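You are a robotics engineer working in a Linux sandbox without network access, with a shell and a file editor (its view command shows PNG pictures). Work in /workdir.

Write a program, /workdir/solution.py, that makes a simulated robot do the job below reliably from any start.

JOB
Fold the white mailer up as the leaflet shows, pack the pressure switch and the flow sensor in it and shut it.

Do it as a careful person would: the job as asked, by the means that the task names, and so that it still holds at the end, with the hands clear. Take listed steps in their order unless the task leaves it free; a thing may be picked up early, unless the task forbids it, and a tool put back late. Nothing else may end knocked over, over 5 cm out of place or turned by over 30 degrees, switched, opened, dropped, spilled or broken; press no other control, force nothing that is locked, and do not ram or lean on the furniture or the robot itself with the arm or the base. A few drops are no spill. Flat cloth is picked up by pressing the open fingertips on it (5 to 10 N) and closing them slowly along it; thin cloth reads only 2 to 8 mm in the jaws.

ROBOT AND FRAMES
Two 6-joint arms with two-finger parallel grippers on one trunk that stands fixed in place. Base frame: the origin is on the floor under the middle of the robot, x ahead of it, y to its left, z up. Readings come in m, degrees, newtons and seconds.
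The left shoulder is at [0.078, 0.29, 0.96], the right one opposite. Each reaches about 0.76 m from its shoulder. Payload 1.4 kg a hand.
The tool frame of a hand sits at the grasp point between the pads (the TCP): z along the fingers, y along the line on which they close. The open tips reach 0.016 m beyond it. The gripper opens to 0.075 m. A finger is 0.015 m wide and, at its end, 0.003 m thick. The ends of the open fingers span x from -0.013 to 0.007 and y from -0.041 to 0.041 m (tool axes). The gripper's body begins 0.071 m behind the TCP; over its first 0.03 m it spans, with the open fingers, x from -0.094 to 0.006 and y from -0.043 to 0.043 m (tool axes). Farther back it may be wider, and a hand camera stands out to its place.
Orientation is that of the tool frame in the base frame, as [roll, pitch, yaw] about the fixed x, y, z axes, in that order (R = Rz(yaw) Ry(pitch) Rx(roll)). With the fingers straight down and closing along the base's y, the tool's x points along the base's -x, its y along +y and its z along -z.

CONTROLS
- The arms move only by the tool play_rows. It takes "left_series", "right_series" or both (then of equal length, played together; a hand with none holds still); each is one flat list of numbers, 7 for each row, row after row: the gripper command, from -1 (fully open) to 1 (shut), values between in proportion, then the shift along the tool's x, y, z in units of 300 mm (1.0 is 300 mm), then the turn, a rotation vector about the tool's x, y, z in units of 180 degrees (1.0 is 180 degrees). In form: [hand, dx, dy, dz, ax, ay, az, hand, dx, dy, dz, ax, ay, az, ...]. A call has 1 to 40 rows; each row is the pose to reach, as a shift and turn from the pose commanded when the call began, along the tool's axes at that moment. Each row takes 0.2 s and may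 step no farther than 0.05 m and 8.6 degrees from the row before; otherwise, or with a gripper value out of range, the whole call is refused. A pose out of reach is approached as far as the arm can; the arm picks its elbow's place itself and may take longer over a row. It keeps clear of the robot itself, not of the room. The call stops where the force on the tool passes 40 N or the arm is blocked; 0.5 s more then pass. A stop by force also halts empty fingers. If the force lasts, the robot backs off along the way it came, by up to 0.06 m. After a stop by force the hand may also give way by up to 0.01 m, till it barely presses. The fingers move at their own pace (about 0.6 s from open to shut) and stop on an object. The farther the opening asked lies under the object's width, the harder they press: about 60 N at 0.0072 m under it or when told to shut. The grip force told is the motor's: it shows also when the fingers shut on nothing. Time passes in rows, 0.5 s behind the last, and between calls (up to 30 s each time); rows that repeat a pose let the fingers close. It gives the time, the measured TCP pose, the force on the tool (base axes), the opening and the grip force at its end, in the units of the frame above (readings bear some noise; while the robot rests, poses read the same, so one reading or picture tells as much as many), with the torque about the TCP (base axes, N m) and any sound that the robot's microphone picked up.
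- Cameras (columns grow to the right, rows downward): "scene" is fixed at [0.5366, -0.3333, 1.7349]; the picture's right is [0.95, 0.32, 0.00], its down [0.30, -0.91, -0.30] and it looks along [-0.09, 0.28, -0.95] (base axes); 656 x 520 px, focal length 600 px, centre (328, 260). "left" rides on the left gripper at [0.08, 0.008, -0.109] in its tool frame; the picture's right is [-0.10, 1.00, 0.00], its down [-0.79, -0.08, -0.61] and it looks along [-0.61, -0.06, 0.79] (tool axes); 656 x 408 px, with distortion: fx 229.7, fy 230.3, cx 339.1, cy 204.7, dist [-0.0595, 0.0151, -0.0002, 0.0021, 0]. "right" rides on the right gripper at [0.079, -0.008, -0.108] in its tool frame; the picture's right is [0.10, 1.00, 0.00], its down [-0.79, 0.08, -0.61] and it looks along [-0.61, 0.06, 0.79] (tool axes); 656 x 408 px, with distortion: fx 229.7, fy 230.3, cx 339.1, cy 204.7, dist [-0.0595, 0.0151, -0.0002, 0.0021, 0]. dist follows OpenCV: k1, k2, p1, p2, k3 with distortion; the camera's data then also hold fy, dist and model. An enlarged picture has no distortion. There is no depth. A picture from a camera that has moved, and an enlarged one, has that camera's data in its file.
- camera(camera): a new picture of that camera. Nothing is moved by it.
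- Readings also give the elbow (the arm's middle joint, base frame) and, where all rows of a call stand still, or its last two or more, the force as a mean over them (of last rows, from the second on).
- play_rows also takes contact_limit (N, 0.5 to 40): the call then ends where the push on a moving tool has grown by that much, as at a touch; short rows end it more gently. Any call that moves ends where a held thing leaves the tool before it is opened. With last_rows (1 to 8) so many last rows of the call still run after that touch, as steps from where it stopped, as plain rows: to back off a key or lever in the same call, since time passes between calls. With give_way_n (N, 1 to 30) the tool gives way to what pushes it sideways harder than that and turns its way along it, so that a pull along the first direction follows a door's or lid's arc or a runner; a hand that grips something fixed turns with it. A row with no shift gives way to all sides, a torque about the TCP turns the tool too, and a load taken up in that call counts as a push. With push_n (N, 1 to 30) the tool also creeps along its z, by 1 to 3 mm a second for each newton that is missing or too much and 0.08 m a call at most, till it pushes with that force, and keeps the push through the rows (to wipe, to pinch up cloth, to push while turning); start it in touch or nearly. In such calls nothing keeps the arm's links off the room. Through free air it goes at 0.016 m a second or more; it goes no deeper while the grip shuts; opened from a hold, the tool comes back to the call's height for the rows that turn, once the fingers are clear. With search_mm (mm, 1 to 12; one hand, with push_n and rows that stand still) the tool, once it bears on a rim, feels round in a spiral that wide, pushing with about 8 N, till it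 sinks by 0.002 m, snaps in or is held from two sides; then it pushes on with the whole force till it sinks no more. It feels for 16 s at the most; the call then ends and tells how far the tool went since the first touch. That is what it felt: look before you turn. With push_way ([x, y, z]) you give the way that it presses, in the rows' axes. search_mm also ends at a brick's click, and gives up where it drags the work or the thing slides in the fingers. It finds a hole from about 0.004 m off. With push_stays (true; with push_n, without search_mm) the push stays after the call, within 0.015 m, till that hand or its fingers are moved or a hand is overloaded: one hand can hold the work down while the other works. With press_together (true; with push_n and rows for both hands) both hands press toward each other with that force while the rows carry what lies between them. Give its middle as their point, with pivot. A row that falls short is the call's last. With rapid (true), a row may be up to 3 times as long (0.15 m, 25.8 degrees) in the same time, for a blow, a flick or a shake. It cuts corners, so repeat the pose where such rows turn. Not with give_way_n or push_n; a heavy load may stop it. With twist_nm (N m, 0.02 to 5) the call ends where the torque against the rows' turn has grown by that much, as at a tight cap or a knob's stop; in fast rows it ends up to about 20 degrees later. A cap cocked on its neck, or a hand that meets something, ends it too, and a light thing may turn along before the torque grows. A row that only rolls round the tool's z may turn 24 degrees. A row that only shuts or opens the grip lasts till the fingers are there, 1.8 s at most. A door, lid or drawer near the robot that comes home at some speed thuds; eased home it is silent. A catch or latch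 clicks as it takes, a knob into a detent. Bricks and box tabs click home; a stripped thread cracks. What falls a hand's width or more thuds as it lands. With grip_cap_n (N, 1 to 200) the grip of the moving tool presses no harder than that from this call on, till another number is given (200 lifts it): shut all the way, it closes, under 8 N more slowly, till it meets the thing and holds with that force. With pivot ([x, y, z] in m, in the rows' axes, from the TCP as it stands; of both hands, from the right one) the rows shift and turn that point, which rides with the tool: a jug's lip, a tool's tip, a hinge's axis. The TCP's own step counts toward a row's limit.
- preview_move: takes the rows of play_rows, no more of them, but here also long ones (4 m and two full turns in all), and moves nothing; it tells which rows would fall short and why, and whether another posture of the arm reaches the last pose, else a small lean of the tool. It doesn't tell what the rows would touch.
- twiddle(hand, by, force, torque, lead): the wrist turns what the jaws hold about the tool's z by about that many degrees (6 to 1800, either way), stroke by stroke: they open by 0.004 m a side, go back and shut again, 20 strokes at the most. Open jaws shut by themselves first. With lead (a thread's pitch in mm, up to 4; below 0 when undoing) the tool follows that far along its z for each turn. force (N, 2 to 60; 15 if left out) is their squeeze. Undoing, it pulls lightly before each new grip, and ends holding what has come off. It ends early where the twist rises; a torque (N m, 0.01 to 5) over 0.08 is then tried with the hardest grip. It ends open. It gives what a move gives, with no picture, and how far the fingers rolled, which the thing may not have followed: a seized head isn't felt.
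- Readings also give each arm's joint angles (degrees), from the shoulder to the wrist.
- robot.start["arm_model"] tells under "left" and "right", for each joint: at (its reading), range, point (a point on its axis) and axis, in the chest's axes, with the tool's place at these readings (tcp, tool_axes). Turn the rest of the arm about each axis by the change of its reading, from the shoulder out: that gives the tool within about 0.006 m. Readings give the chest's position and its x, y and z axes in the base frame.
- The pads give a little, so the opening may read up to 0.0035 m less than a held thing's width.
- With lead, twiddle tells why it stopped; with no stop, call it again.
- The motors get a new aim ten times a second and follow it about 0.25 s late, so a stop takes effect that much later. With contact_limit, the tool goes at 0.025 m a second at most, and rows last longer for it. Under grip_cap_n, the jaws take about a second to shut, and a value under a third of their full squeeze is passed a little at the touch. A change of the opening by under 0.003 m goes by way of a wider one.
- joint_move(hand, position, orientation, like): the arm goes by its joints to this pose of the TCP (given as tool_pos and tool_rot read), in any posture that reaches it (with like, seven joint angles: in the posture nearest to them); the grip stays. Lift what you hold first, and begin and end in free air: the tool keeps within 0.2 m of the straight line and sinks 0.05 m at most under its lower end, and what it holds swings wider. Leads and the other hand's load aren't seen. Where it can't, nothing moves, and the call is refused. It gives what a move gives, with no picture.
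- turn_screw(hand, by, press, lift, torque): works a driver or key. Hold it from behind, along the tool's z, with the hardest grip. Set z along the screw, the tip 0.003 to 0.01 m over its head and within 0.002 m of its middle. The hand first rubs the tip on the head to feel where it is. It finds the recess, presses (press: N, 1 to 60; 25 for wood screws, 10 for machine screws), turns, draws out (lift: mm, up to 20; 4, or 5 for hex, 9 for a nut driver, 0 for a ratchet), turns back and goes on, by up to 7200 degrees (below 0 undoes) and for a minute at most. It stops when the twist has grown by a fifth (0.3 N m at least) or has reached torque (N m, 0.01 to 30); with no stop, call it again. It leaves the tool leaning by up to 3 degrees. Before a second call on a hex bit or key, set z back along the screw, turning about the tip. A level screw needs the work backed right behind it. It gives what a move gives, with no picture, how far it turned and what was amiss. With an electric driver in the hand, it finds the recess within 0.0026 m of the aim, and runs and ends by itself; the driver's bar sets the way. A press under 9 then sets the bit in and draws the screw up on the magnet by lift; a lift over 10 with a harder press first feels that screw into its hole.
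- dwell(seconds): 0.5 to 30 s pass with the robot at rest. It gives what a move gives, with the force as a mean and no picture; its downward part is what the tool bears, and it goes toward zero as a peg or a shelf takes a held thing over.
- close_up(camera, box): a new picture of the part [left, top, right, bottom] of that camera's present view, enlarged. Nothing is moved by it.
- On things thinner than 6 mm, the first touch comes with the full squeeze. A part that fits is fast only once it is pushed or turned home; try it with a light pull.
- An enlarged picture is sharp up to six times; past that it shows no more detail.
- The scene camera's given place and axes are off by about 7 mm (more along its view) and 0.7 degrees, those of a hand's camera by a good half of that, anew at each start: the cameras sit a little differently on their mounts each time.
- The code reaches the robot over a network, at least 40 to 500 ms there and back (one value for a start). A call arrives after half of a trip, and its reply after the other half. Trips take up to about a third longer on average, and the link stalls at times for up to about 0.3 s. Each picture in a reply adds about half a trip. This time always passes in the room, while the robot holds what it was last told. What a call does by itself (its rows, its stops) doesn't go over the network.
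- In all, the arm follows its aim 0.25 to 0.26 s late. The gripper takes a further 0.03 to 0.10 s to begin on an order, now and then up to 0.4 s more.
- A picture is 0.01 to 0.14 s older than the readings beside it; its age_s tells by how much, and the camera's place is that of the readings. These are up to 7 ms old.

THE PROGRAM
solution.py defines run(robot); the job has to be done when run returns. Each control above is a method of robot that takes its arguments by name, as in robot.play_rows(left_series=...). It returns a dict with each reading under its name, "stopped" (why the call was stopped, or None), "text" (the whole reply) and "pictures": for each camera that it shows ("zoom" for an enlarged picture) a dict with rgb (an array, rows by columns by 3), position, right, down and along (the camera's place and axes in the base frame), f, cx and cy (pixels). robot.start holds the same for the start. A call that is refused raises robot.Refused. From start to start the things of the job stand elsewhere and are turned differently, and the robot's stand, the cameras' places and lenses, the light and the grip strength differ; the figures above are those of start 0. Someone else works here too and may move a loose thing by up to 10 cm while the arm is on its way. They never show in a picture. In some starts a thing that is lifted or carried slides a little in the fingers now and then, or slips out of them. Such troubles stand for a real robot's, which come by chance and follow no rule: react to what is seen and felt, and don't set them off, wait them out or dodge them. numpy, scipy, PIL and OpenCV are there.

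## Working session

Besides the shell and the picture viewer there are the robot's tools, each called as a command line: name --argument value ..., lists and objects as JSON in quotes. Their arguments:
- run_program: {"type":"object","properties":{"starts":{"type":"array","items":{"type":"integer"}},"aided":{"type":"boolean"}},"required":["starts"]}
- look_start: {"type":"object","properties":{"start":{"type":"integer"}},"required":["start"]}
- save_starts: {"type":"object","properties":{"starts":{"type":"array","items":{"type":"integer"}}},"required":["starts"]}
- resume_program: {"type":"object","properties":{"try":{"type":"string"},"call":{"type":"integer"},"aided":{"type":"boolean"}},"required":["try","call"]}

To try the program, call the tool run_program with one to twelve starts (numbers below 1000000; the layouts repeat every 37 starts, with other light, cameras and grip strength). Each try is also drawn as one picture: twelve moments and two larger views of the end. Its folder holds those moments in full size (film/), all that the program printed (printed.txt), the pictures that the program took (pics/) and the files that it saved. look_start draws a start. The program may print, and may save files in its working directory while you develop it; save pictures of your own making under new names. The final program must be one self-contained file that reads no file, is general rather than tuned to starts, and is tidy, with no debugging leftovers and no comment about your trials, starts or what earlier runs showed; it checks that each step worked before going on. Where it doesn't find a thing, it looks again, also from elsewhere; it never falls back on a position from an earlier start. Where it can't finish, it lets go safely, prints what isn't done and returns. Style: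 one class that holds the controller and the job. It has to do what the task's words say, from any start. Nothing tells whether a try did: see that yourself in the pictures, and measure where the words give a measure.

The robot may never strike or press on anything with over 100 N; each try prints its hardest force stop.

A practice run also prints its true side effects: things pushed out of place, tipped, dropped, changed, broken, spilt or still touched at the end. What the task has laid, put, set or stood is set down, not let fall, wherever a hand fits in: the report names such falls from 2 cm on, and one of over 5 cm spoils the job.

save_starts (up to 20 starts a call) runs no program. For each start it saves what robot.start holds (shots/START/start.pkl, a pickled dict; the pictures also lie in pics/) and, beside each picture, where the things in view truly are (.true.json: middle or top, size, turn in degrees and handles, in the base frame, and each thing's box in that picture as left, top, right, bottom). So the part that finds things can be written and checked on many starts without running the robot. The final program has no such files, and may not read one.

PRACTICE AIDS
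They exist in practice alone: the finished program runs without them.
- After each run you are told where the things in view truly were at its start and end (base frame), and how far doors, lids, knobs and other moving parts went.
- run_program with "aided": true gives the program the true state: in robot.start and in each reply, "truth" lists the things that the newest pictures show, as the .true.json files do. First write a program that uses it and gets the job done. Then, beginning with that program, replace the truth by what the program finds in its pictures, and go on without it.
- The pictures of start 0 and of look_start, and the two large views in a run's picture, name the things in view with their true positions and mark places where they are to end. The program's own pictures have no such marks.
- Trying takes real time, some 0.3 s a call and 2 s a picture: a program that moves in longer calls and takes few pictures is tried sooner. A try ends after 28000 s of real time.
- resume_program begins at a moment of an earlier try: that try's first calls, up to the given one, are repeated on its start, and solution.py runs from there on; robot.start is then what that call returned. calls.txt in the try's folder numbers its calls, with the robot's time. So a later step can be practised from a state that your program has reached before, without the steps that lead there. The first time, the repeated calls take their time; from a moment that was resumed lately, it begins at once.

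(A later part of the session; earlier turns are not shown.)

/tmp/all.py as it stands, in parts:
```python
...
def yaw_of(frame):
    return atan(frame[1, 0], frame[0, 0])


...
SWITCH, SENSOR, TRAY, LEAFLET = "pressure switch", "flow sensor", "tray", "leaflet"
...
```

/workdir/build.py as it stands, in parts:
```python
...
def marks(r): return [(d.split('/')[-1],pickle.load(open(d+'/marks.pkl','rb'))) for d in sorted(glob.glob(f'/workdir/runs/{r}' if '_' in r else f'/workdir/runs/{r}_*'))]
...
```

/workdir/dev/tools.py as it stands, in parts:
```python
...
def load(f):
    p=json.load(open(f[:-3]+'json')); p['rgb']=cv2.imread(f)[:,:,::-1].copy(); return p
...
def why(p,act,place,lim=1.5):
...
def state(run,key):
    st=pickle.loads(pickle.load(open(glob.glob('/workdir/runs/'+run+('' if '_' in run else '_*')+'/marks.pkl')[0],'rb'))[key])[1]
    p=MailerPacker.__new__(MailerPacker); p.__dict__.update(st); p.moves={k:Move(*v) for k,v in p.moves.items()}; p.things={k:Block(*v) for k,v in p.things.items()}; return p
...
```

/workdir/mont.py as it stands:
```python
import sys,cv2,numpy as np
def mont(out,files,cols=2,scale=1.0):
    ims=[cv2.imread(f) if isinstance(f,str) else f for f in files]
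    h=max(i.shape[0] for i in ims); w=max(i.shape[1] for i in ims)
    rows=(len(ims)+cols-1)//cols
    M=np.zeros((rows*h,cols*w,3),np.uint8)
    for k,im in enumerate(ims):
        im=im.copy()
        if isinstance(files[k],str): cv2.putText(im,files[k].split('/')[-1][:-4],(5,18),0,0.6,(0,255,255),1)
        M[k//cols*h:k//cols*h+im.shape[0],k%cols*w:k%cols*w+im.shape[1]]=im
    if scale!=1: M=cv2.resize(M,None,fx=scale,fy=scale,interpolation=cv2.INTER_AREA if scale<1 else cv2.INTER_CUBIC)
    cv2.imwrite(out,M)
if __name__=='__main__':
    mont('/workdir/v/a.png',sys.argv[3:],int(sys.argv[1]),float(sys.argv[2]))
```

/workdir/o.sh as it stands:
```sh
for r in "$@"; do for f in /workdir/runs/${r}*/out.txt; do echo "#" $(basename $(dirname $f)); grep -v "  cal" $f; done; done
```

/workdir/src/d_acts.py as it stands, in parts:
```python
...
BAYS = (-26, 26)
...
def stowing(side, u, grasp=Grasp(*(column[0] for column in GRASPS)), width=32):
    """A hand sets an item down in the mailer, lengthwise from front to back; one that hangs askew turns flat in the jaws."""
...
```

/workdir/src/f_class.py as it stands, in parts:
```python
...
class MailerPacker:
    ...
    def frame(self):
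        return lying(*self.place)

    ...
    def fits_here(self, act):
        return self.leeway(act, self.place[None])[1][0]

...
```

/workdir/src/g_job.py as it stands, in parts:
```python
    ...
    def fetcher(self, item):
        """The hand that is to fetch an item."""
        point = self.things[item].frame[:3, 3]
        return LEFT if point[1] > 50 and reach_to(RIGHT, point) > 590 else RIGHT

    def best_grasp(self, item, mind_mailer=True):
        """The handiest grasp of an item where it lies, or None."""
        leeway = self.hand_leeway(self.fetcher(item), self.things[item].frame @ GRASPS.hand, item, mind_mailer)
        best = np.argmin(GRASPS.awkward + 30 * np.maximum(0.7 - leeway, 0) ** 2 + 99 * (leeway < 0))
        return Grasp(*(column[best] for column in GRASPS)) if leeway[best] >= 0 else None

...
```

```bash
cd /workdir; sh o.sh 130_start101 | sed -n '/== 10/,$p' | head -50 | cut -c1-200; echo; sh o.sh 130_start97 | sed -n '/== 10/,$p' | head -24| cut -c1-200; echo; sh o.sh 130_start93 | head -24| cut -c1-200; cat src/c_find.py; cat dev/tools.py
```

```text
== 10 pack the first item t=484 cpu=87
   station 370,172,-50 3.1 from 441,174,-88
238 carry_to: R(80 3 37)-0+0-0 o8.6 F3 box(0, 0, 0, 1)
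239 leave: R(80 -59 80)-0+2+1 o31.7 F4 box(0, 0, 0, 0)
250 approach: box(0, -2, 0, 0) LOOK 0.83/586
251 stow: R(-26 8 80)+1-4-0 o27.0 F5
252 stow: R(-26 8 18)-0-2+1 o27.7 F1
   MOVED 253 flow [ -1.   1. -10.]
253 stow: R(-26 3 95)+0+0-2 o36.6 F1 box(-2, -1, 0, 0)
== 11 pack the second item t=514 cpu=92
   ! 268 stopped stopped in row 9 (right hand): the held thing left the tool;
272 approach: box(0, -2, 0, 0) LOOK 0.82/557
272 do_job: L(-248 30 187)+2+2+0 o0.0 F1 R(28 -8 105)-2-0+2 o0.0 F1 SNAG the pressure switch has slipped out of the jaws ['pack_next', 'stow']
280 inspect: box(0, 1, 0, 0) LOOK 0.87/1118
== 11 pack the second item t=553 cpu=95
285 approach: box(-1, 0, 0, 0) LOOK 0.83/483
286 take: L(-45 -52 31)+1+4+1 o2.4 F3 box(-1, 4, 0, 0)
   station 320,-116,-42 -11.2 from 371,173,-50
   station 410,-152,-126 -11.2 from 371,173,-50
286 do_job: L(-45 -52 31)+1+4+1 o2.4 F3 R(356 -453 194)+0+1+1 o0.0 F1 SNAG there is no room to work ['pack_next', 'clear_way', 'carry_for']
295 inspect: box(-1, 0, 0, 0) LOOK 0.87/1122
== 11 pack the second item t=579 cpu=98
300 approach: LOOK 0.83/478
   MOVED 301 flow [6. 4. 0.]
301 take: L(-45 -52 31)+1+3+1 o2.4 F4 box(0, 2, -1, 0)
   station 320,-116,-42 -11.2 from 374,176,-51
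   station 410,-152,-126 -11.2 from 374,176,-51
301 do_job: L(-45 -52 31)+1+3+1 o2.4 F4 R(358 -456 194)-1-0+0 o0.0 F1 SNAG there is no room to work ['pack_next', 'clear_way', 'carry_for']
310 inspect: box(0, 0, -1, 0) LOOK 0.87/1119
== 11 pack the second item t=606 cpu=100
315 approach: box(-1, 1, -1, 0) LOOK 0.82/474
316 take: L(-45 -52 31)+2+3+1 o2.4 F2 box(-1, 3, -1, 0)
   station 320,-116,-42 -11.2 from 376,176,-51
   station 410,-152,-126 -11.2 from 376,176,-51
316 do_job: L(-45 -52 31)+2+3+1 o2.4 F2 R(358 -457 194)+3+1-1 o0.0 F1 SNAG there is no room to work ['pack_next', 'clear_way', 'carry_for']
325 inspect: box(-1, 0, 0, 0) LOOK 0.87/1117
== 11 pack the second item t=631 cpu=103
330 approach: box(-1, 0, -1, 0) LOOK 0.84/484 front~93(89)
   MOVED 331 flow [6. 4. 0.]
331 take: L(-45 -50 31)+1+4+2 o2.6 F3 box(-1, 6, -1, 0) front=91
   station 330,-116,-34 -10.4 from 379,178,-51
   station 330,-116,-34 -10.4 from 379,178,-51
331 do_job: L(-45 -50 31)+1+4+2 o2.6 F3 R(360 -459 194)+1+1+2 o0.0 F1 SNAG there is no room to work ['pack_next', 'clear_way', 'carry_for']
== end t=640 cpu=104

== 10 pack the first item t=446 cpu=76
   station 430,136,-38 4.2 from 472,128,-90
197 carry_to: R(83 1 37)+1-0+1 o8.7 F4 box(2, 2, -1, 0) back=86
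198 leave: R(83 -61 80)-0-2-2 o31.7 F3
   MOVED 200 pres [-54.  36.   0.]
   MOVED 200 flow [-75.  54.   0.]
207 do_job: L(-299 77 187)-1+0-1 o0.0 F1 R(243 -15 72)-1-1-0 o75.0 F6 SNAG the flow sensor has been moved ['pack_next', 'pick']
215 inspect: box(-1, 0, -1, 0) LOOK 0.85/1031
== 10 pack the first item t=493 cpu=81
222 approach: box(1, -3, -1, 0) LOOK 0.84/565
223 take: R(80 3 37)+0+1+2 o8.7 F3
   station 410,148,-22 3.4 from 434,139,-38
224 carry_to: R(80 3 37)+1+1+3 o8.7 F3 box(2, -2, -1, 0)
225 leave: R(80 -58 80)+2+1-0 o31.7 F3
229 do_job: L(-243 153 187)-0-0+3 o0.0 F0 R(252 -86 72)-1-0+2 o75.0 F6 back? SNAG the flow sensor has been moved ['pack_next', 'pick']
237 inspect: box(-1, -1, 0, 0) LOOK 0.86/1105
== 10 pack the first item t=530 cpu=86
245 do_job: L(-248 150 187)-2-1-0 o0.0 F2 R(251 -80 72)-3-2+0 o75.0 F5 SNAG the flow sensor has been moved ['pack_next', 'pick']
253 inspect: box(-1, -2, 0, 0) LOOK 0.86/1101
== 10 pack the first item t=554 cpu=90
261 do_job: L(-248 149 187)+0-2-0 o0.0 F1 R(251 -80 72)-0-2-2 o74.5 F2 back? SNAG the flow sensor has been moved ['pack_next', 'pick']
269 inspect: box(-1, -1, 0, 0) LOOK 0.87/1110
== 10 pack the first item t=579 cpu=93
277 do_job: L(-248 150 187)-0-1-2 o0.0 F1 R(251 -79 72)-1-2+1 o75.0 F5 back? SNAG the flow sensor has been moved ['pack_next', 'pick']

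# 130_start93
== 0 find the mailer t=0 cpu=1
45 survey: box(0, 0, 0, 0) front? LOOK 0.97/381
== 1 make room t=103 cpu=33
   station 360,-32,-34 0.5 from 371,11,23
   ! 65 right hand o row 9 (row 9: the arm would meet the other arm; short by 0.0
   ! 68 stopped stopped in row 4 (left hand): the force on the tool passed i
70 do_job: L(142 7 8)+0+0+0 o0.0 F0 ^2.0 R(-74 143 7)+0+0+0 o0.0 F3 ^1.0 box(-17, 10, -3, 0) front? SNAG stopped in row 4 (left hand): the force on the tool passed its limit a ['<lambda>', 'slide_for'
81 inspect: box(-1, 2, 0, 0) LOOK 0.96/979
== 1 make room t=174 cpu=42
   station 360,-32,-34 0.5 from 354,12,20
   ! 99 right hand o row 9 (row 9: the arm would meet the other arm; short by 0.0
101 do_job: L(162 3 70)+0+0+0 o0.0 F1 ^1.8 R(-55 146 56)+0+0+0 o0.0 F1 ^2.5 box(-6, 8, -2, 0) front? SNAG an arm could not follow ['<lambda>', 'slide_for', 'slide', 'perform', 'bear', 'go', 'play']
110 inspect: box(-1, 1, 0, 0) LOOK 0.95/979
== 1 make room t=234 cpu=53
   station 360,-32,-34 0.5 from 348,17,18
110 do_job: L(27 388 193)-2+1-1 o0.0 F1 R(-212 -352 190)-2-0+1 o0.0 F2 SNAG there is no room to slide the blank ['<lambda>', 'slide_for', 'slide']
117 inspect: box(1, 1, 0, 0) LOOK 0.94/975
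== 1 make room t=255 cpu=59
   station 360,-32,-34 0.5 from 347,16,18
117 do_job: L(27 389 193)-0-0-0 o0.0 F2 R(-210 -352 190)-2-0+2 o0.0 F3 SNAG there is no room to slide the blank ['<lambda>', 'slide_for', 'slide']
124 inspect: box(0, 2, 0, 0) LOOK 0.95/981
== 1 make room t=274 cpu=66
   station 360,-32,-34 0.5 from 347,16,18


# ---------------------------------------------------------------- finding things

Block = namedtuple("Block", "frame size misfit")
DIRECTIONS = 16


def sweep(view, outline, places, yaws, slack, bonus=None):
    """Tries an outline at every place and yaw; gives the best (merit, x, y, yaw) for each yaw, the best first.

    outline(yaw) gives points on its edges, and points a little way along them with the bright side to the left.
    """
    slope = np.dstack(np.gradient(view.tone)[::-1])
    strength = np.clip((norm(slope, axis=2) - 0.008) / 0.015, 0, 1)
    heading = atan(slope[..., 1], slope[..., 0]) + 90
    reach = int(slack * view.lens[0] / norm(view.pose[:3, 3] - places.mean(0)) + 0.5)
    disc = cv2.getStructuringElement(cv2.MORPH_ELLIPSE, (2 * reach + 1,) * 2)
    maps = np.array([cv2.blur(cv2.dilate(strength * (np.abs(wrap(heading - k * 360 / DIRECTIONS)) < 22), disc), (reach | 1,) * 2)
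                     for k in range(DIRECTIONS)])
    maps = np.pad(maps - maps.mean(0) - 0.15, ((0, 0), (1, 1), (1, 1)))
    best = []
    for yaw in yaws:
        at, onward = (pixels(view, points + places[:, None]) for points in outline(yaw))
        way = np.round(atan(*np.moveaxis((onward - at)[..., ::-1], -1, 0)) * DIRECTIONS / 360).astype(int) % DIRECTIONS
        column, row = np.moveaxis(np.clip(at + 1.5, 0, np.array(maps.shape[:0:-1]) - 1).astype(int), -1, 0)
        merit = maps[way, row, column].sum(1) + (bonus(places, yaw) if bonus else 0)
        best.append((merit.max(), *places[merit.argmax(), :2], yaw))
    return sorted(best, reverse=True)


def grid(centre, reach, step):
    steps = np.arange(-reach, reach + 1, step)
    return np.array([(centre[0] + x, centre[1] + y, 0) for x in steps for y in steps if np.hypot(x, y) <= reach])


def find_mailer(view, shape, spread, reach, swing=180):
    """Seeks the mailer within reach of where the shape has it, and turned by up to swing."""
    centre = floor_frame(shape)[:3, 3]

    def outline(yaw):
        turned = {**shape, "yaw": yaw}
        edges, frames = visible_edges(view._replace(balls=view.balls[:0], lens=(30, 30, *view.lens[2:])), turned), panel_frames(turned)
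        chosen = np.flatnonzero(edges.polarity >= 0)[::len(edges.panel) // 100 + 1]
        points = on_panels(frames, edges.panel, edges.flat)[chosen] - centre
        bright_left = np.sign(edges.across[:, 1] * edges.along[:, 0] - edges.across[:, 0] * edges.along[:, 1])
        return points, points + (edges.run * bright_left[:, None])[chosen]

    guesses = sweep(view, outline, grid(centre, reach, 12), shape["yaw"] + np.arange(-swing, swing, 6), 8)[:6]
    return max((fit([view], {**shape, "x": x, "y": y, "yaw": yaw}, {**spread, "x": 8, "y": 8, "yaw": 4}) for _, x, y, yaw in guesses),
               key=lambda sight: sight.count * sight.agreement)


def fit_blank(shot):
    """The place of the flat blank whose edges are marked in a shot."""
    seen, flat = (points[:, 0] + 1j * points[:, 1] for points in (ground(shot.view, shot.pixel, CARD), shot.flat))
    yaw = np.angle(np.vdot(flat - flat.mean(), seen - seen.mean()))
    middle = seen.mean() - flat.mean() * np.exp(1j * yaw)
    return {"x": middle.real, "y": middle.imag, "yaw": wrap(np.degrees(yaw) + 45) - 45}


SHEET_CORNERS = np.array([(-210, 0, 2), (210, 0, 2), (210, 150, 262), (-210, 150, 262)], float)


def find_leaflet(view, mailer):
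    """The block that the leaflet on its stand takes up, if the view shows it."""
    sides = list(zip(SHEET_CORNERS, np.roll(SHEET_CORNERS, -1, 0), (30, 16, 10, 16)))
    points = np.vstack([np.linspace(a, b, count + 2)[1:-1] for a, b, count in sides])
    onward = points + np.vstack([np.tile(unit(b - a), (count, 1)) for a, b, count in sides])
    paper = cv2.morphologyEx(view.tone, cv2.MORPH_CLOSE, np.ones((7, 7)))
    bright = paper > np.percentile(paper, 93) - 0.3
    printed = cv2.dilate(np.float32(bright & (paper > view.tone + 0.14)), np.ones((int(view.lens[0] / 25),) * 2)) * bright - 0.6
    sheet = np.linspace(*np.linspace(SHEET_CORNERS[:2], SHEET_CORNERS[:1:-1], 7)[1:-1].swapaxes(0, 1), 10)[1:-1].reshape(-1, 3)

    def outline(yaw):
        return carry(turn(Z, yaw), points), carry(turn(Z, yaw), onward)

    def print_inside(places, yaw):
        return sample(printed, pixels(view, carry(turn(Z, yaw), sheet) + places[:, None]), 0).sum(1)

    places = grid(mailer, 520, 16)
    places = places[(places[:, 0] > mailer[0] - 50) & (norm(places[:, :2] - mailer, axis=1) > 130)]
    merit, *place = max(sweep(view, outline, grid((x, y), 30, 5), yaw + np.arange(-6, 7, 1.5), 4, print_inside)[0]
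                        for _, x, y, yaw in sweep(view, outline, places, range(-180, 1, 5), 12, print_inside)[:6])
    return Block(lying(*place) @ turn(X, 60) @ pose((0, 151, -100)), (420, 302, 100), 0) if merit > 0.35 * len(points) else None


SWITCH, SENSOR, TRAY, LEAFLET = "pressure switch", "flow sensor", "tray", "leaflet"
ITEMS = (SWITCH, SENSOR)
BLOCKS = {SWITCH: (54, 30.5, 20.5), SENSOR: (48, 27, 19.5), TRAY: (190, 125, 10)}
CORNERS = np.array(list(itertools.product((-0.5, 0.5), (-0.5, 0.5), (0, 1))))
COMPASS = np.column_stack([cos(np.arange(0, 360, 10)), sin(np.arange(0, 360, 10))])


def patches(view, thing):
    """Outlines of the patches that have a thing's colour."""
    rgb = cv2.GaussianBlur(view.rgb.astype(np.float32), (0, 0), 0.8) + 8
    red, green, blue = np.moveaxis(rgb, -1, 0)
    if thing == SWITCH:
        masks = [(red > 1.3 * green) & (red > 1.4 * blue) & (green > 0.95 * blue)]
    elif thing == TRAY:
        masks = [(blue > 1.65 * red) & (blue > 1.25 * green)]
    else:
        switch = np.zeros(red.shape, np.uint8)
        for outline in patches(view, SWITCH):
            cv2.fillConvexPoly(switch, outline, 1)
        masks = [(rgb.max(-1) < share * np.percentile(blue, 70)) & (switch == 0) for share in (0.25, 0.31, 0.37, 0.44, 0.55)]
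    masks = [cv2.morphologyEx(np.uint8(mask), cv2.MORPH_CLOSE, np.ones((5, 5))) for mask in masks]
    outlines = [cv2.convexHull(c)[:, 0] for mask in masks for c in cv2.findContours(mask, cv2.RETR_EXTERNAL, cv2.CHAIN_APPROX_SIMPLE)[0]]
    return [outline for outline in outlines if cv2.contourArea(outline) > 60]


def ground(view, at, height):
    """The points at that height which show at these pixels."""
    fx, fy, cx, cy, *distortion = view.lens
    rays = cv2.undistortPoints(np.float64(at)[:, None], np.array([[fx, 0, cx], [0, fy, cy], [0, 0, 1.]]), np.float64(distortion))[:, 0]
    rays = np.column_stack([rays, np.ones(len(rays))]) @ view.pose[:3, :3].T
    return view.pose[:3, 3] + rays * (height - view.pose[2, 3]) / np.minimum(rays[:, 2:], -1e-3)


def find_block(view, thing, near, reach, foot=3.0):
    """The block of a thing's size, lying on its back or side at about that height, that fits a patch of its colour best."""
    length, width, height = BLOCKS[thing]
    found = []
    for outline in patches(view, thing):
        middle = ground(view, (outline.min(0) + outline.max(0))[None] / 2, foot + height / 2)[0]
        scale = norm(middle - view.pose[:3, 3]) / view.lens[0]
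        likely = norm(middle[:2] - near[:2]) < reach and 0.8 * width < scale * np.ptp(outline, axis=0).max() < 2.5 * length
        if not likely or (thing == SENSOR and not in_sight(view, middle[None])[0]):  # Parts of the arms are as black as the sensor.
            continue
        support = (outline @ COMPASS.T).max(0) + 0.5
        for size in [(length, width, height)] + [(length, height, width)] * (thing != TRAY):
            def frame(place):
                return pose((foot + place[3]) * Z) @ lying(*place[:3])

            def gaps(place):
                return np.r_[scale * ((pixels(view, carry(frame(place), CORNERS * size)) @ COMPASS.T).max(0) - support), [0.5 * place[3]] * 4]

            best = min((least_squares(gaps, (*middle[:2], yaw, 0), loss="soft_l1", max_nfev=15) for yaw in range(0, 180, 45)), key=lambda r: r.cost)
            found.append(Block(frame(best.x), size, np.abs(best.fun).mean() + 0.9 * (size[1] != width)))
    return min((block for block in found if block.misfit < 1.5 + length / 40), key=lambda block: block.misfit, default=None)
import glob,json,pickle,sys,time,os
os.environ["OMP_NUM_THREADS"]=os.environ["OPENBLAS_NUM_THREADS"]="1"
open('/tmp/all.py','w').write(''.join(open(f).read() for f in sorted(glob.glob('/workdir/src/*.py')))); exec(compile(open('/tmp/all.py').read(),'/tmp/all.py','exec'))
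np.set_printoptions(precision=1,suppress=True,linewidth=220)
sys.path.insert(0,'/workdir')
from mont import mont
TRUE={'front':'front wall','back':'back wall','lid':'lid','tuck':'tuck flap'}
for _s,_n in HANDS.items(): TRUE.update({('front ear',_s):_n+' front ear',('back ear',_s):_n+' back ear',('outer',_s):_n+' outer wall',('top',_s):_n+' wall top',('inner',_s):_n+' inner wall',('wing',_s):_n+' lid wing'})
def short(k): return k if isinstance(k,str) else {'front ear':'fe','back ear':'be','outer':'out','inner':'in'}.get(k[0],k[0])+'LR'[k[1]>0]
def fmt(d,p=0): return ' '.join(f'{short(k)}={v:.{p}f}' for k,v in d.items())
def load(f):
    p=json.load(open(f[:-3]+'json')); p['rgb']=cv2.imread(f)[:,:,::-1].copy(); return p
def read_pose(r,s): return pose(1e3*np.array(r[HANDS[s]+'_tool_pos'])-BENCH*Z,Rotation.from_euler('xyz',r[HANDS[s]+'_tool_rot'],degrees=True).as_matrix())@pose(TIP*Z)
def arm_balls(r,faults):
    return np.vstack([np.c_[hull(s,solve(s,true_hand(s,solve(s,read_pose(r,s)),faults[s])),r[HANDS[s]+'_opening']*1e3),BALL_RADII] for s in HANDS])
def draw(view,shape,k=1,balls=False):
    im=cv2.resize(view.rgb[:,:,::-1],None,fx=k,fy=k); e=visible_edges(view,shape); m=matches([view],shape)[0]
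    for p,a in zip(e.pixel,m): cv2.circle(im,tuple((((p+.5)*k-.5)*16).astype(int)),16,(0,255,0) if a>.4 else (0,0,255),-1,16,4)
    if balls:
        for b in view.balls:
            d=b[:3]-view.pose[:3,3]; A=aim(b[:3],d,np.array([.3,.5,.7])); t=np.arange(0,360,20); P=pixels(view,carry(A,np.c_[cos(t),sin(t),0*t]*b[3]))
            if P.min()>-5e3: cv2.polylines(im,[(P*k).astype('i4')],True,(255,200,0),1)
    return im
def world(s):
    """a packer with the true layout of start s"""
    L=pickle.load(open('/workdir/v/layouts.pkl','rb'))[s]; F,T,cam=pickle.load(open(f'/workdir/v/leaf{s}.pkl','rb'))
    if s==22: F=lying(500,380,-47)
    if s==17: T=lying(472,-98,46)
    p=MailerPacker.__new__(MailerPacker); p.faults={k:np.zeros(15) for k in HANDS}; p.L=L
    p.things={'leaflet':Block(F@turn(X,60)@pose((0,151,-100)),(420,302,100),0),TRAY:Block(T@pose(-3*Z),(190,125,14),0)}
    for k in(SWITCH,SENSOR):
        if k.split()[1] in L: p.things[k]=Block(pose(4*Z)@lying(*L[k.split()[1]]),BLOCKS[k],0)
    p.shape=dict(zip(PLACE,L['mailer']))
    p.bench=ConvexHull(np.vstack([card_points(p.shape),carry(F,SHEET_CORNERS),carry(T,CORNERS*BLOCKS[TRAY])])[:,:2]).equations
    return p
def study(act,starts=range(37),S=None):
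    S=STATIONS if S is None else S; o=[]
    for s in starts:
        G,m,c=world(s).leeway(act,S); o.append(f'{s}:{m.max():.1f}/{(m>1).sum()}@'+','.join(f'{v:.0f}' for v in G[c.argmin()]))
    print('  '.join(o),flush=True)
def why(p,act,place,lim=1.5):
    F=lying(*place); A={}; W={}
    def rec(k,v,i):
        if v<W.get(k,(lim,))[0]: W[k]=(round(float(v),1),i)
    sh={}
    for i,b in enumerate(act):
        if isinstance(b,float): F=lying(*(p.place+b*(place-p.place))); continue
        if isinstance(b,dict): sh.update(b); rec('card',p.mailer_room(F[None],sh)[0]/12,i); continue
        for m in moves_of(b):
            q=true_joints(m.side,F@m.hand,p.faults[m.side]); n='LR'[m.side>0]
            for j,v in enumerate(joint_room(q)): rec(f'{n}j{j+1}'+'-+'[int(q[j]>JOINT_RANGE[j].mean())],v/6,i)
            A[m.side]=hull(m.side,solve(m.side,F@m.hand),m.opening)
            for k,B in dict(p.things,trunk=TRUNK).items(): rec(n+k,((block_room(B,A[m.side])-BALL_RADII).min()-4)/10,i)
            rec(n+'table',(A[m.side][FINGERS:,2]-BALL_RADII[FINGERS:]).min()/5,i)
        if len(A)==2: rec('arms',(arms_room(A[-1],A[1])-4)/10,i)
    rec('bench',(p.bench_room(carry(F,PANELS["floor"].outline)).min()+25)/12,0)
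    print(place,W)
def clear(act,shape,name=''):
    """least room of palm/camera balls from the card and bench, and of fingers from the bench"""
    shape=dict(shape); o=[]
    for i,b in enumerate(act):
        if isinstance(b,dict): shape.update(b)
        elif not isinstance(b,float):
            T=cKDTree(card_points(shape))
            for m in moves_of(b):
                B=carry(m.hand,PALM_BALLS[:,:3]); d=T.query(B)[0]-PALM_BALLS[:,3]-1.5; f=FINGER_BALLS[:,:3]+m.opening/2*Y; f=carry(m.hand,np.vstack([f[1:],f[1:]*(1,-1,1)]))
                o.append((d.min(),(B[:,2]-PALM_BALLS[:,3]).min(),(f[:,2]-np.tile(FINGER_BALLS[1:,3],2)).min(),i))
    o=np.array(o); print(name,*[f'{n} {o[:,k].min():.0f}@{o[o[:,k].argmin(),3]:.0f}' for k,n in enumerate(('card','bench','fingers'))])
def state(run,key):
    st=pickle.loads(pickle.load(open(glob.glob('/workdir/runs/'+run+('' if '_' in run else '_*')+'/marks.pkl')[0],'rb'))[key])[1]
    p=MailerPacker.__new__(MailerPacker); p.__dict__.update(st); p.moves={k:Move(*v) for k,v in p.moves.items()}; p.things={k:Block(*v) for k,v in p.things.items()}; return p
def looks(run):
    return pickle.load(open(f'/workdir/runs/{run}/looks.pkl','rb'))
def views_of(L):
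    out=[]
    for v in L['views']:
        rgb=cv2.imdecode(v[0],1); m=make_view(dict(rgb=rgb,f=1,cx=0,cy=0),np.eye(4),None); out.append(View(m[0],m[1],*v[1:]))
    return out
def pic_of(run,call):
    """the picture file taken by a camera/close_up call"""
    calls=[l.split() for l in open(f'/workdir/runs/{run}/calls.txt') if l[0].isdigit()]
    k=sum(c[-1]=='close_up' for c in calls if int(c[0])<=call)
    return sorted(glob.glob(f'/workdir/runs/{run}/pics/*zoom.png'))[k-1]
```

View /workdir/runs/130_start101/film.png

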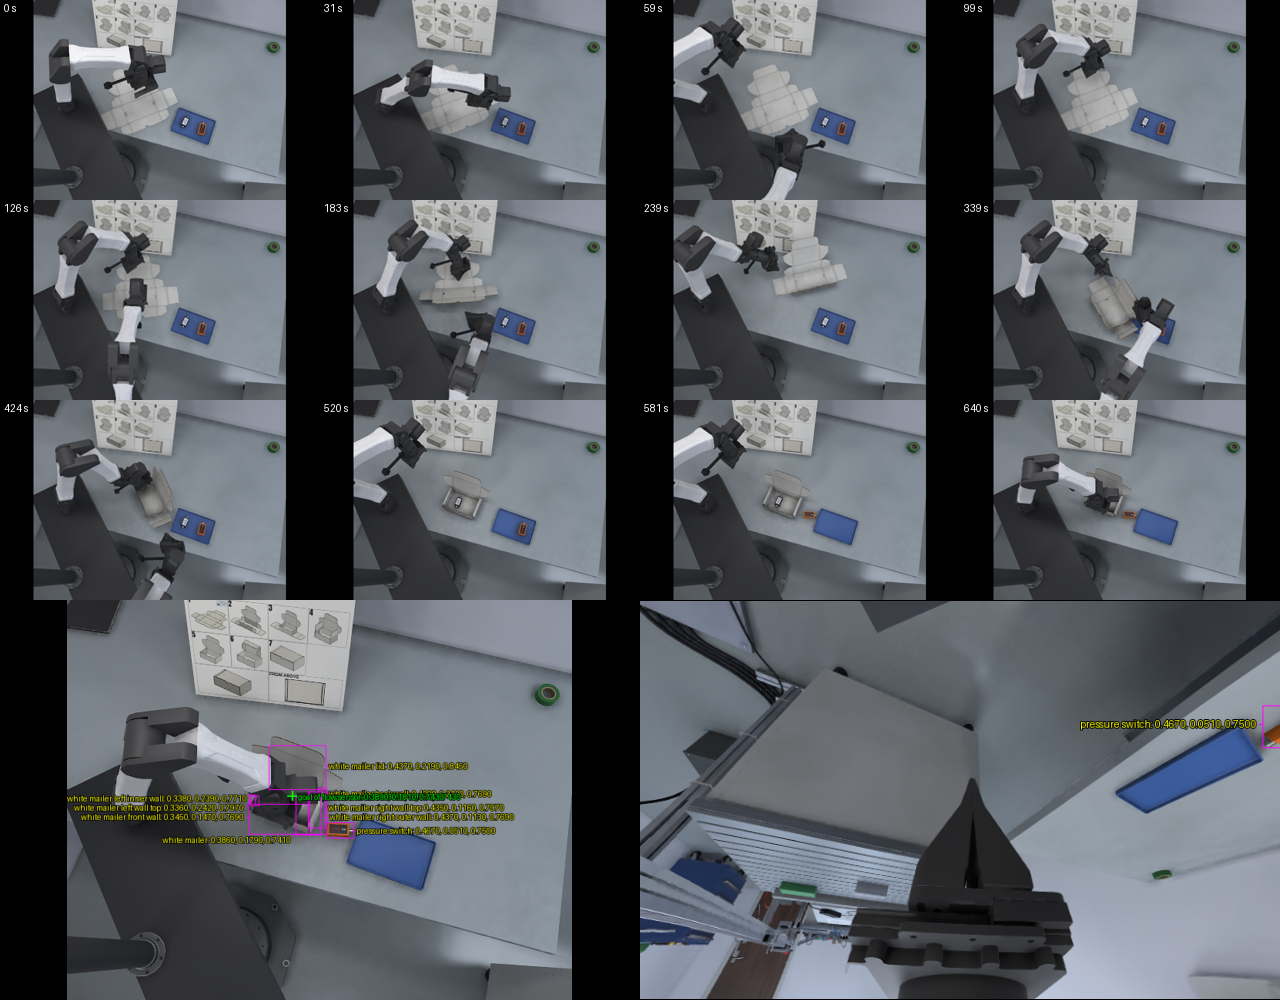

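```bash
cd /workdir; cat src/e_plan.py; sed -n 296,318p src/d_acts.py; cat > dev/t1.py <<'E'
exec(open('/workdir/dev/tools.py').read())
p=state('130_start101','c286'); print(p.holders,p.place,{k:(v.frame[:3,3],round(yaw_of(v.frame))) for k,v in p.things.items()})
it=SWITCH
for mind in(False,True):
    g=p.best_grasp(it,mind); print(mind,g and (g.lean,g.short,g.opening,g.awkward,(p.things[it].frame@g.hand)[:3,2:].T))
print(p.fetcher(it))
act=[{}]+[b for u in BAYS for b in stowing(1,u)]
print(p.fits_here(act)); why(p,act,p.place)
p=state('130_start97','c237'); print(p.place,{k:(v.frame[:3,3],round(yaw_of(v.frame)),v.size,round(v.misfit,1)) for k,v in p.things.items()})
E
python3 dev/t1.py; sed -n 238,247p runs/130_start97/calls.txt; ls runs/130_start97/pics | tail -12
```

```text
# ---------------------------------------------------------------- where there is room to work

TRUNK = Block(pose((0, 0, 785 - BENCH)), (330, 820, 75), 0)
STATIONS = np.array(list(itertools.product(range(270, 600, 10), range(-200, 310, 12), range(-150, 20, 4))), float)


def block_room(block, points):
    """Distance of points from a block; inside, it is below 0 by the way to the nearest side."""
    into = inv(block.frame @ pose(block.size[2] / 2 * Z))
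    beyond = np.abs(into[:3, :3] @ points.reshape(-1, 3).T + into[:3, 3:]) - np.array(block.size)[:, None] / 2
    return np.where(beyond.max(0) > 0, norm(np.maximum(beyond, 0), axis=0), beyond[:2].max(0)).reshape(points.shape[:-1])


def body_room(points):
    """Distance of points from the robot's trunk and its post."""
    return np.minimum(block_room(TRUNK, points), norm(points[..., :2], axis=-1) - 34)


def own_room(balls):
    """Room between a hand and its own upper arm and shoulder."""
    shoulder = 2 * balls[..., -4, :] - balls[..., -1, :]
    spine = np.concatenate([np.linspace(shoulder, balls[..., -1, :], 8), np.linspace(shoulder, shoulder - 110 * Z, 4)])
    return (norm(balls[..., :-20, :] - spine[..., None, :], axis=-1) - BALL_RADII[:-20] - 50).min((0, -1))


def arms_room(balls, others):
    squares = (balls ** 2).sum(-1)[..., None] + (others ** 2).sum(-1)[..., None, :] - 2 * balls @ np.swapaxes(others, -1, -2)
    return (np.sqrt(np.abs(squares)) - SHY_RADII - SHY_RADII[:, None]).min((-1, -2))


def frames_at(places):
    return pose(places * (1, 1, 0)) @ turn(Z, places[:, 2])


def line(start, end, step):
    return np.linspace(start, end, int(np.abs((end - start) / step).max()) + 2)


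def route(start, goal, room, wanted, step, detours):
    """The corners of a way from start to goal that keeps the wanted room (less near its ends), by up to two detours; and what it lacks."""
    ends = room(np.array([start, goal]))

    def lack(a, b):
        points = line(a, b, step)
        near_ends = [have - 2 + np.abs((points - end) / step).max(1) for end, have in zip((start, goal), ends)]
        return max(0, (np.minimum(wanted, np.minimum(*near_ends)) - room(points)).max())

    best = (lack(start, goal), [start, goal])
    tried = []
    for via in sorted(detours, key=lambda via: norm((via - start) / step) + norm((via - goal) / step)):
        if not best[0] or len(tried) > 300:
            break
        if lack(via, via) < 3:
            tried.append((via, lack(start, via), lack(via, goal)))
            best = min(best, (max(tried[-1][1:]), [start, via, goal]), key=lambda way: way[0])
    firsts, seconds = (sorted(tried, key=lambda entry: entry[leg])[:10] for leg in (1, 2))
    for (a, first, _), (b, _, last) in itertools.product(firsts, seconds):
        if max(first, last) < best[0]:
            best = min(best, (max(first, last, lack(a, b)), [start, a, b, goal]), key=lambda way: way[0])
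    return best[::-1]


def locking(side, press):
    """The jaws press down on the double wall; once they slip, they drag its tab into the slot."""
    return [wall_jaws(side, 80, 33, 0, 0, (0, -press))] * 2


def off_side(side):
    return [wall_jaws(side, 65, 30, 0, 30)] * 2 + [led(wall_jaws(side, 65, 90, 0, 30), pose(-30 * Y))]


Grasp = namedtuple("Grasp", "hand lean short opening awkward")


def all_grasps():
    """The hand's poses on an item, in the item's frame, from the handiest to the most awkward."""
    leans = (*range(-10, 41, 7), 43, 47, 50)
    end, skew, lean, cant, short = np.array(list(itertools.product((0, 180), range(-35, 36, 5), leans, range(-15, 16, 5), (0, 6, 12, 18))), float).T
    hands = turn(Z, skew) @ turn(X, cant) @ turn(Y, -lean) @ aim(0 * Z, -Z, -X)
    tips = hands[:, :3, 2] * (10, 10, 0) + np.outer(-short, X) + np.outer(2 + 5 * sin(lean) + np.abs(cant) / 4, Z)
    awkward = (skew / 12) ** 2 + (cant / 8) ** 2 + ((lean - 32) / 20) ** 2 + short / 5
    return Grasp(*(column[np.argsort(awkward)] for column in (turn(Z, end) @ pose(tips) @ hands, lean, short, 57 + np.abs(skew) / 2, awkward)))

{-1} [370.6 173.3 -50.3] {'leaflet': (array([573.2, 615.5,  80.8]), -38), 'tray': (array([539.1, -48.5,   3.8]), 129), 'pressure switch': (array([460.4,  58.8,  -0. ]), 148)}
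False (np.float64(39.0), np.float64(0.0), np.float64(59.5), np.float64(0.2961111111111111), array([[  0.6,  -0.3,  -0.8],
       [466. ,  56. ,   5.1]]))
True (np.float64(25.0), np.float64(0.0), np.float64(57.0), np.float64(0.5131249999999999), array([[  0.4,  -0.2,  -0.9],
       [464.4,  57.3,   5.3]]))
1
2.783517804678055
[370.6 173.3 -50.3] {'card': (-1.0, 0)}
238 531.3 s camera
239 531.6 s close_up
240 531.9 s camera
241 532.3 s close_up
242 537.5 s play_rows
243 537.7 s camera
244 538.4 s camera
245 538.7 s close_up
246 542.9 s play_rows
247 545.0 s play_rows
309_zoom.json
309_zoom.png
310_scene.json
310_scene.png
311_zoom.json
311_zoom.png
313_right.json
313_right.png
314_right.json
314_right.png
315_zoom.json
315_zoom.pngTraceback (most recent call last):
  File "/workdir/dev/t1.py", line 9, in <module>
    p=state('130_start97','c237'); print(p.place,{k:(v.frame[:3,3],round(yaw_of(v.frame)),v.size,round(v.misfit,1)) for k,v in p.things.items()})
  File "<string>", line 70, in state
KeyError: 'c237'
```

```bash
cd /workdir; cat > dev/t1.py <<'E'
exec(open('/workdir/dev/tools.py').read())
M=pickle.load(open('runs/130_start97/marks.pkl','rb')); print([k for k in M][-12:])
p=state('130_start97','c225'); print(p.place,{k:(v.frame[:3,3],round(yaw_of(v.frame)),v.size,round(v.misfit,1)) for k,v in p.things.items()})
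E
python3 dev/t1.py; cd runs/130_start97/pics; ls | grep png | tail -9; python3 /workdir/mont.py 2 1 310_scene.png 311_zoom.png 314_right.png 315_zoom.png
```

```text
['c188', 'c189', 'c190', 'c191', 10, 'c196', 'c197', 'c198', 'c222', 'c223', 'c224', 'c225']
[410. 148. -22.] {'leaflet': (array([647.2, 534.7,  80.8]), -46, (420, 302, 100), 0), 'pressure switch': (array([678.1,  39.6,   3.7]), -5, (54, 30.5, 20.5), np.float64(0.4)), 'flow sensor': (array([633.5, -29.4,   3.9]), -9, (48, 27, 19.5), np.float64(1.1)), 'tray': (array([662.4, -19.8,   5. ]), 105, (190, 125, 10), np.float64(1.2))}
305_right.png
307_zoom.png
308_scene.png
309_zoom.png
310_scene.png
311_zoom.png
313_right.png
314_right.png
315_zoom.png
```

View /workdir/v/a.png

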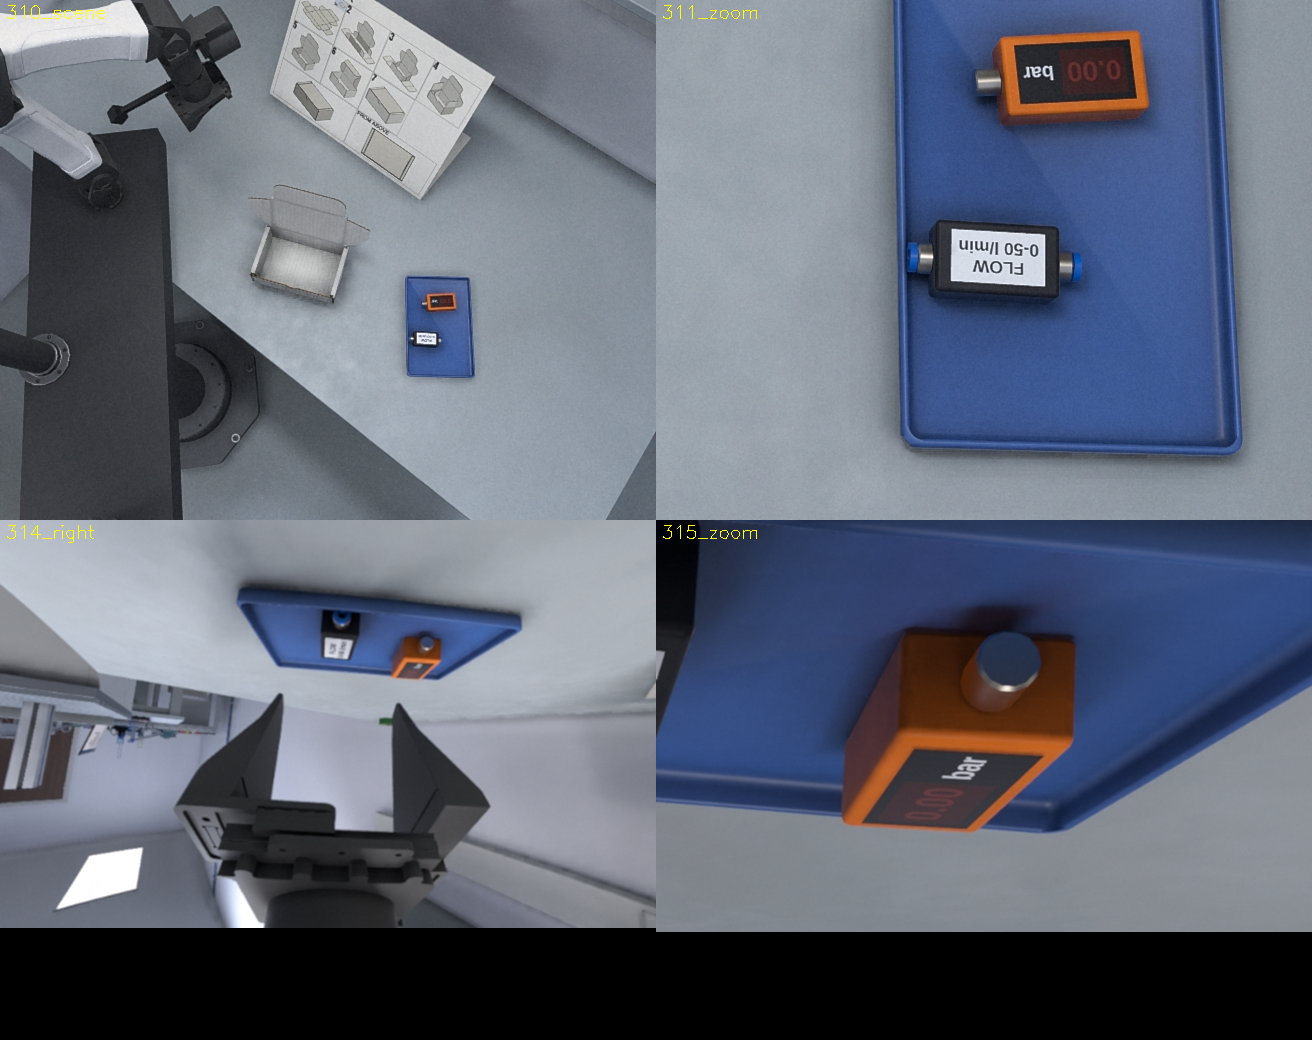

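```bash
cd /workdir; grep -n "MOVED" runs/130_start*/out.txt | cut -c1-80 | head -40; sed -n 192,208p runs/130_start97/calls.txt; cat > dev/t1.py <<'E'
exec(open('/workdir/dev/tools.py').read())
p=state('130_start97','c225')
for f in('314_right','315_zoom'):
    P=load(f'runs/130_start97/pics/{f}.png'); print({k:v for k,v in P.items() if k!='rgb'})
E
python3 dev/t1.py; grep -n "def make_view" -A14 src/b_vis.py; grep -n "def in_sight" -A14 src/b_vis.py; grep -n "def camera_pose" -A5 src/*.py
```

```text
runs/130_start100/out.txt:115:   MOVED 268 flow [ 2.  1. -9.]
runs/130_start100/out.txt:118:   MOVED 278 pres [-39. -54.   0.]
runs/130_start100/out.txt:122:   MOVED 295 pres [ 2.  0. -9.]
runs/130_start100/out.txt:128:   MOVED 306 pres [-145.   94.    1.]
runs/130_start100/out.txt:129:   MOVED 306 flow [-117.  101.    0.]
runs/130_start100/out.txt:132:   MOVED 310 pres [2. 6. 1.]
runs/130_start100/out.txt:133:   MOVED 310 flow [-4.  6.  3.]
runs/130_start100/out.txt:141:   MOVED 320 pres [  19. -135.   -1.]
runs/130_start100/out.txt:142:   MOVED 320 flow [  29. -135.   -2.]
runs/130_start100/out.txt:146:   MOVED 326 pres [-5. -4.  0.]
runs/130_start100/out.txt:147:   MOVED 326 flow [-5. -4.  0.]
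runs/130_start100/out.txt:151:   MOVED 329 pres [102. -79.   1.]
runs/130_start100/out.txt:152:   MOVED 329 flow [104. -79.   0.]
runs/130_start100/out.txt:157:   MOVED 335 pres [ 9.  4. -2.]
runs/130_start100/out.txt:158:   MOVED 335 flow [ 6.  4. -1.]
runs/130_start101/out.txt:118:   MOVED 253 flow [ -1.   1. -10.]
runs/130_start101/out.txt:134:   MOVED 301 flow [6. 4. 0.]
runs/130_start101/out.txt:149:   MOVED 331 flow [6. 4. 0.]
runs/130_start79/out.txt:104:   MOVED 202 pres [ -1.   0. -11.]
runs/130_start79/out.txt:110:   MOVED 222 flow [  1.   0. -10.]
runs/130_start79/out.txt:117:   MOVED 233 pres [-71.  50.   1.]
runs/130_start79/out.txt:118:   MOVED 233 flow [-91.  45.   0.]
runs/130_start79/out.txt:121:   MOVED 237 pres [-4.  6.  3.]
runs/130_start79/out.txt:122:   MOVED 237 flow [-6.  5.  2.]
runs/130_start79/out.txt:127:   MOVED 241 pres [-37. -52.   1.]
runs/130_start79/out.txt:128:   MOVED 241 flow [-40. -52.   0.]
runs/130_start79/out.txt:134:   MOVED 249 pres [ 41. -26.  -4.]
runs/130_start79/out.txt:135:   MOVED 249 flow [ 42. -26.  -2.]
runs/130_start79/out.txt:139:   MOVED 254 pres [  1. -30.   2.]
runs/130_start79/out.txt:140:   MOVED 254 flow [  1. -30.   1.]
runs/130_start79/out.txt:144:   MOVED 260 pres [-5. -4. -1.]
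runs/130_start79/out.txt:145:   MOVED 260 flow [-5. -3.  0.]
runs/130_start79/out.txt:149:   MOVED 263 pres [105. -33.  -1.]
runs/130_start79/out.txt:150:   MOVED 263 flow [104. -34.   0.]
runs/130_start79/out.txt:155:   MOVED 269 pres [ 8.  3. -1.]
runs/130_start79/out.txt:156:   MOVED 269 flow [ 8.  3. -1.]
runs/130_start80/out.txt:129:   MOVED 359 pres [ 0.  2. -8.]
runs/130_start80/out.txt:132:   MOVED 374 flow [5. 1. 1.]
runs/130_start80/out.txt:136:   MOVED 381 flow [ 3.  3. -7.]
runs/130_start80/out.txt:142:   MOVED 392 pres [-118.  110.    1.]
192 448.7 s play_rows
193 448.9 s camera
194 449.2 s close_up
195 449.5 s camera
196 450.2 s close_up
197 454.7 s play_rows
198 457.2 s play_rows
199 461.2 s play_rows
200 465.9 s play_rows
201 469.9 s play_rows
202 470.1 s camera
203 470.5 s close_up
204 475.1 s play_rows
205 475.3 s camera
206 476.2 s camera
207 476.5 s close_up
208 480.7 s play_rows
{'position': [0.4653, -0.0092, 0.8421], 'right': [0.081, 0.9892, -0.1224], 'down': [0.1056, 0.1136, 0.9879], 'along': [0.9911, -0.0929, -0.0953], 'f': 229.7, 'cx': 339.1, 'cy': 204.7, 'fy': 230.3, 'dist': [-0.0595, 0.0151, -0.0002, 0.0021, 0], 'model': 'radial', 'age_s': 0.033}
{'position': [0.4652, -0.0092, 0.8421], 'right': [0.081, 0.9892, -0.1225], 'down': [0.1057, 0.1137, 0.9879], 'along': [0.9911, -0.0929, -0.0954], 'f': 1049.8, 'cx': -54.5, 'cy': 517.9, 'age_s': 0.04}
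15:def make_view(picture, camera, balls):
16-    """A picture with its camera's true pose and the balls (x, y, z, radius) of the arms that may hide things in it."""
17-    rgb = np.asarray(picture["rgb"], np.uint8)
18-    tone = np.log(cv2.GaussianBlur(cv2.cvtColor(rgb.astype(np.float32), cv2.COLOR_RGB2GRAY), (0, 0), 0.8) + 20)
19-    lens = (picture["f"], picture.get("fy", picture["f"]), picture["cx"] - 0.5, picture["cy"] - 0.5, *picture.get("dist", [0] * 5))
20-    return View(rgb, tone, lens, camera, balls)
21-
22-
23-def pixels(view, points):
24-    """Where points show in a view; what is behind the camera falls far outside the picture."""
25-    fx, fy, cx, cy, k1, k2, p1, p2, k3 = view.lens
26-    local = carry(inv(view.pose), points)
27-    x, y = np.moveaxis(np.clip(local[..., :2] / np.maximum(local[..., 2:], 1), -3, 3), -1, 0)
28-    r = x * x + y * y
29-    gain = 1 + r * (k1 + r * (k2 + r * k3))
39:def in_sight(view, points):
40-    """Which points lie in the picture and are not hidden by an arm."""
41-    at = pixels(view, points)
42-    rays, balls = points - view.pose[:3, 3], view.balls[:, :3] - view.pose[:3, 3]
43-    depth = unit(rays) @ balls.T
44-    hidden = ((balls ** 2).sum(1) - depth ** 2 < (1.15 * view.balls[:, 3]) ** 2) & (depth > 0) & (depth < norm(rays, axis=-1)[..., None])
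45-    return (at > 4).all(-1) & (at < np.array(view.tone.shape[::-1]) - 5).all(-1) & ~hidden.any(-1)
46-
47-
48-def visible_edges(view, shape):
49-    """The mailer's edges as a view would show them. Polarity: 1 if it darkens across the edge, -1 if it brightens, else 0."""
50-    frames, eye = panel_frames(shape), view.pose[:3, 3]
51-    middle, outward = on_panels(frames, RIM_PANEL, RIM), on_panels(frames, RIM_PANEL, RIM_OUTWARD, 0)
52-    face = frames[RIM_PANEL, :3, 2]
53-    along, ray = np.cross(face, outward), unit(eye - middle)
src/b_vis.py:10:def camera_pose(picture):
src/b_vis.py-11-    axes = np.column_stack([picture[key] for key in ("right", "down", "along")])
src/b_vis.py-12-    return pose(1e3 * np.array(picture["position"]) - BENCH * Z, Rotation.from_matrix(axes).as_matrix())
src/b_vis.py-13-
src/b_vis.py-14-
src/b_vis.py-15-def make_view(picture, camera, balls):
```

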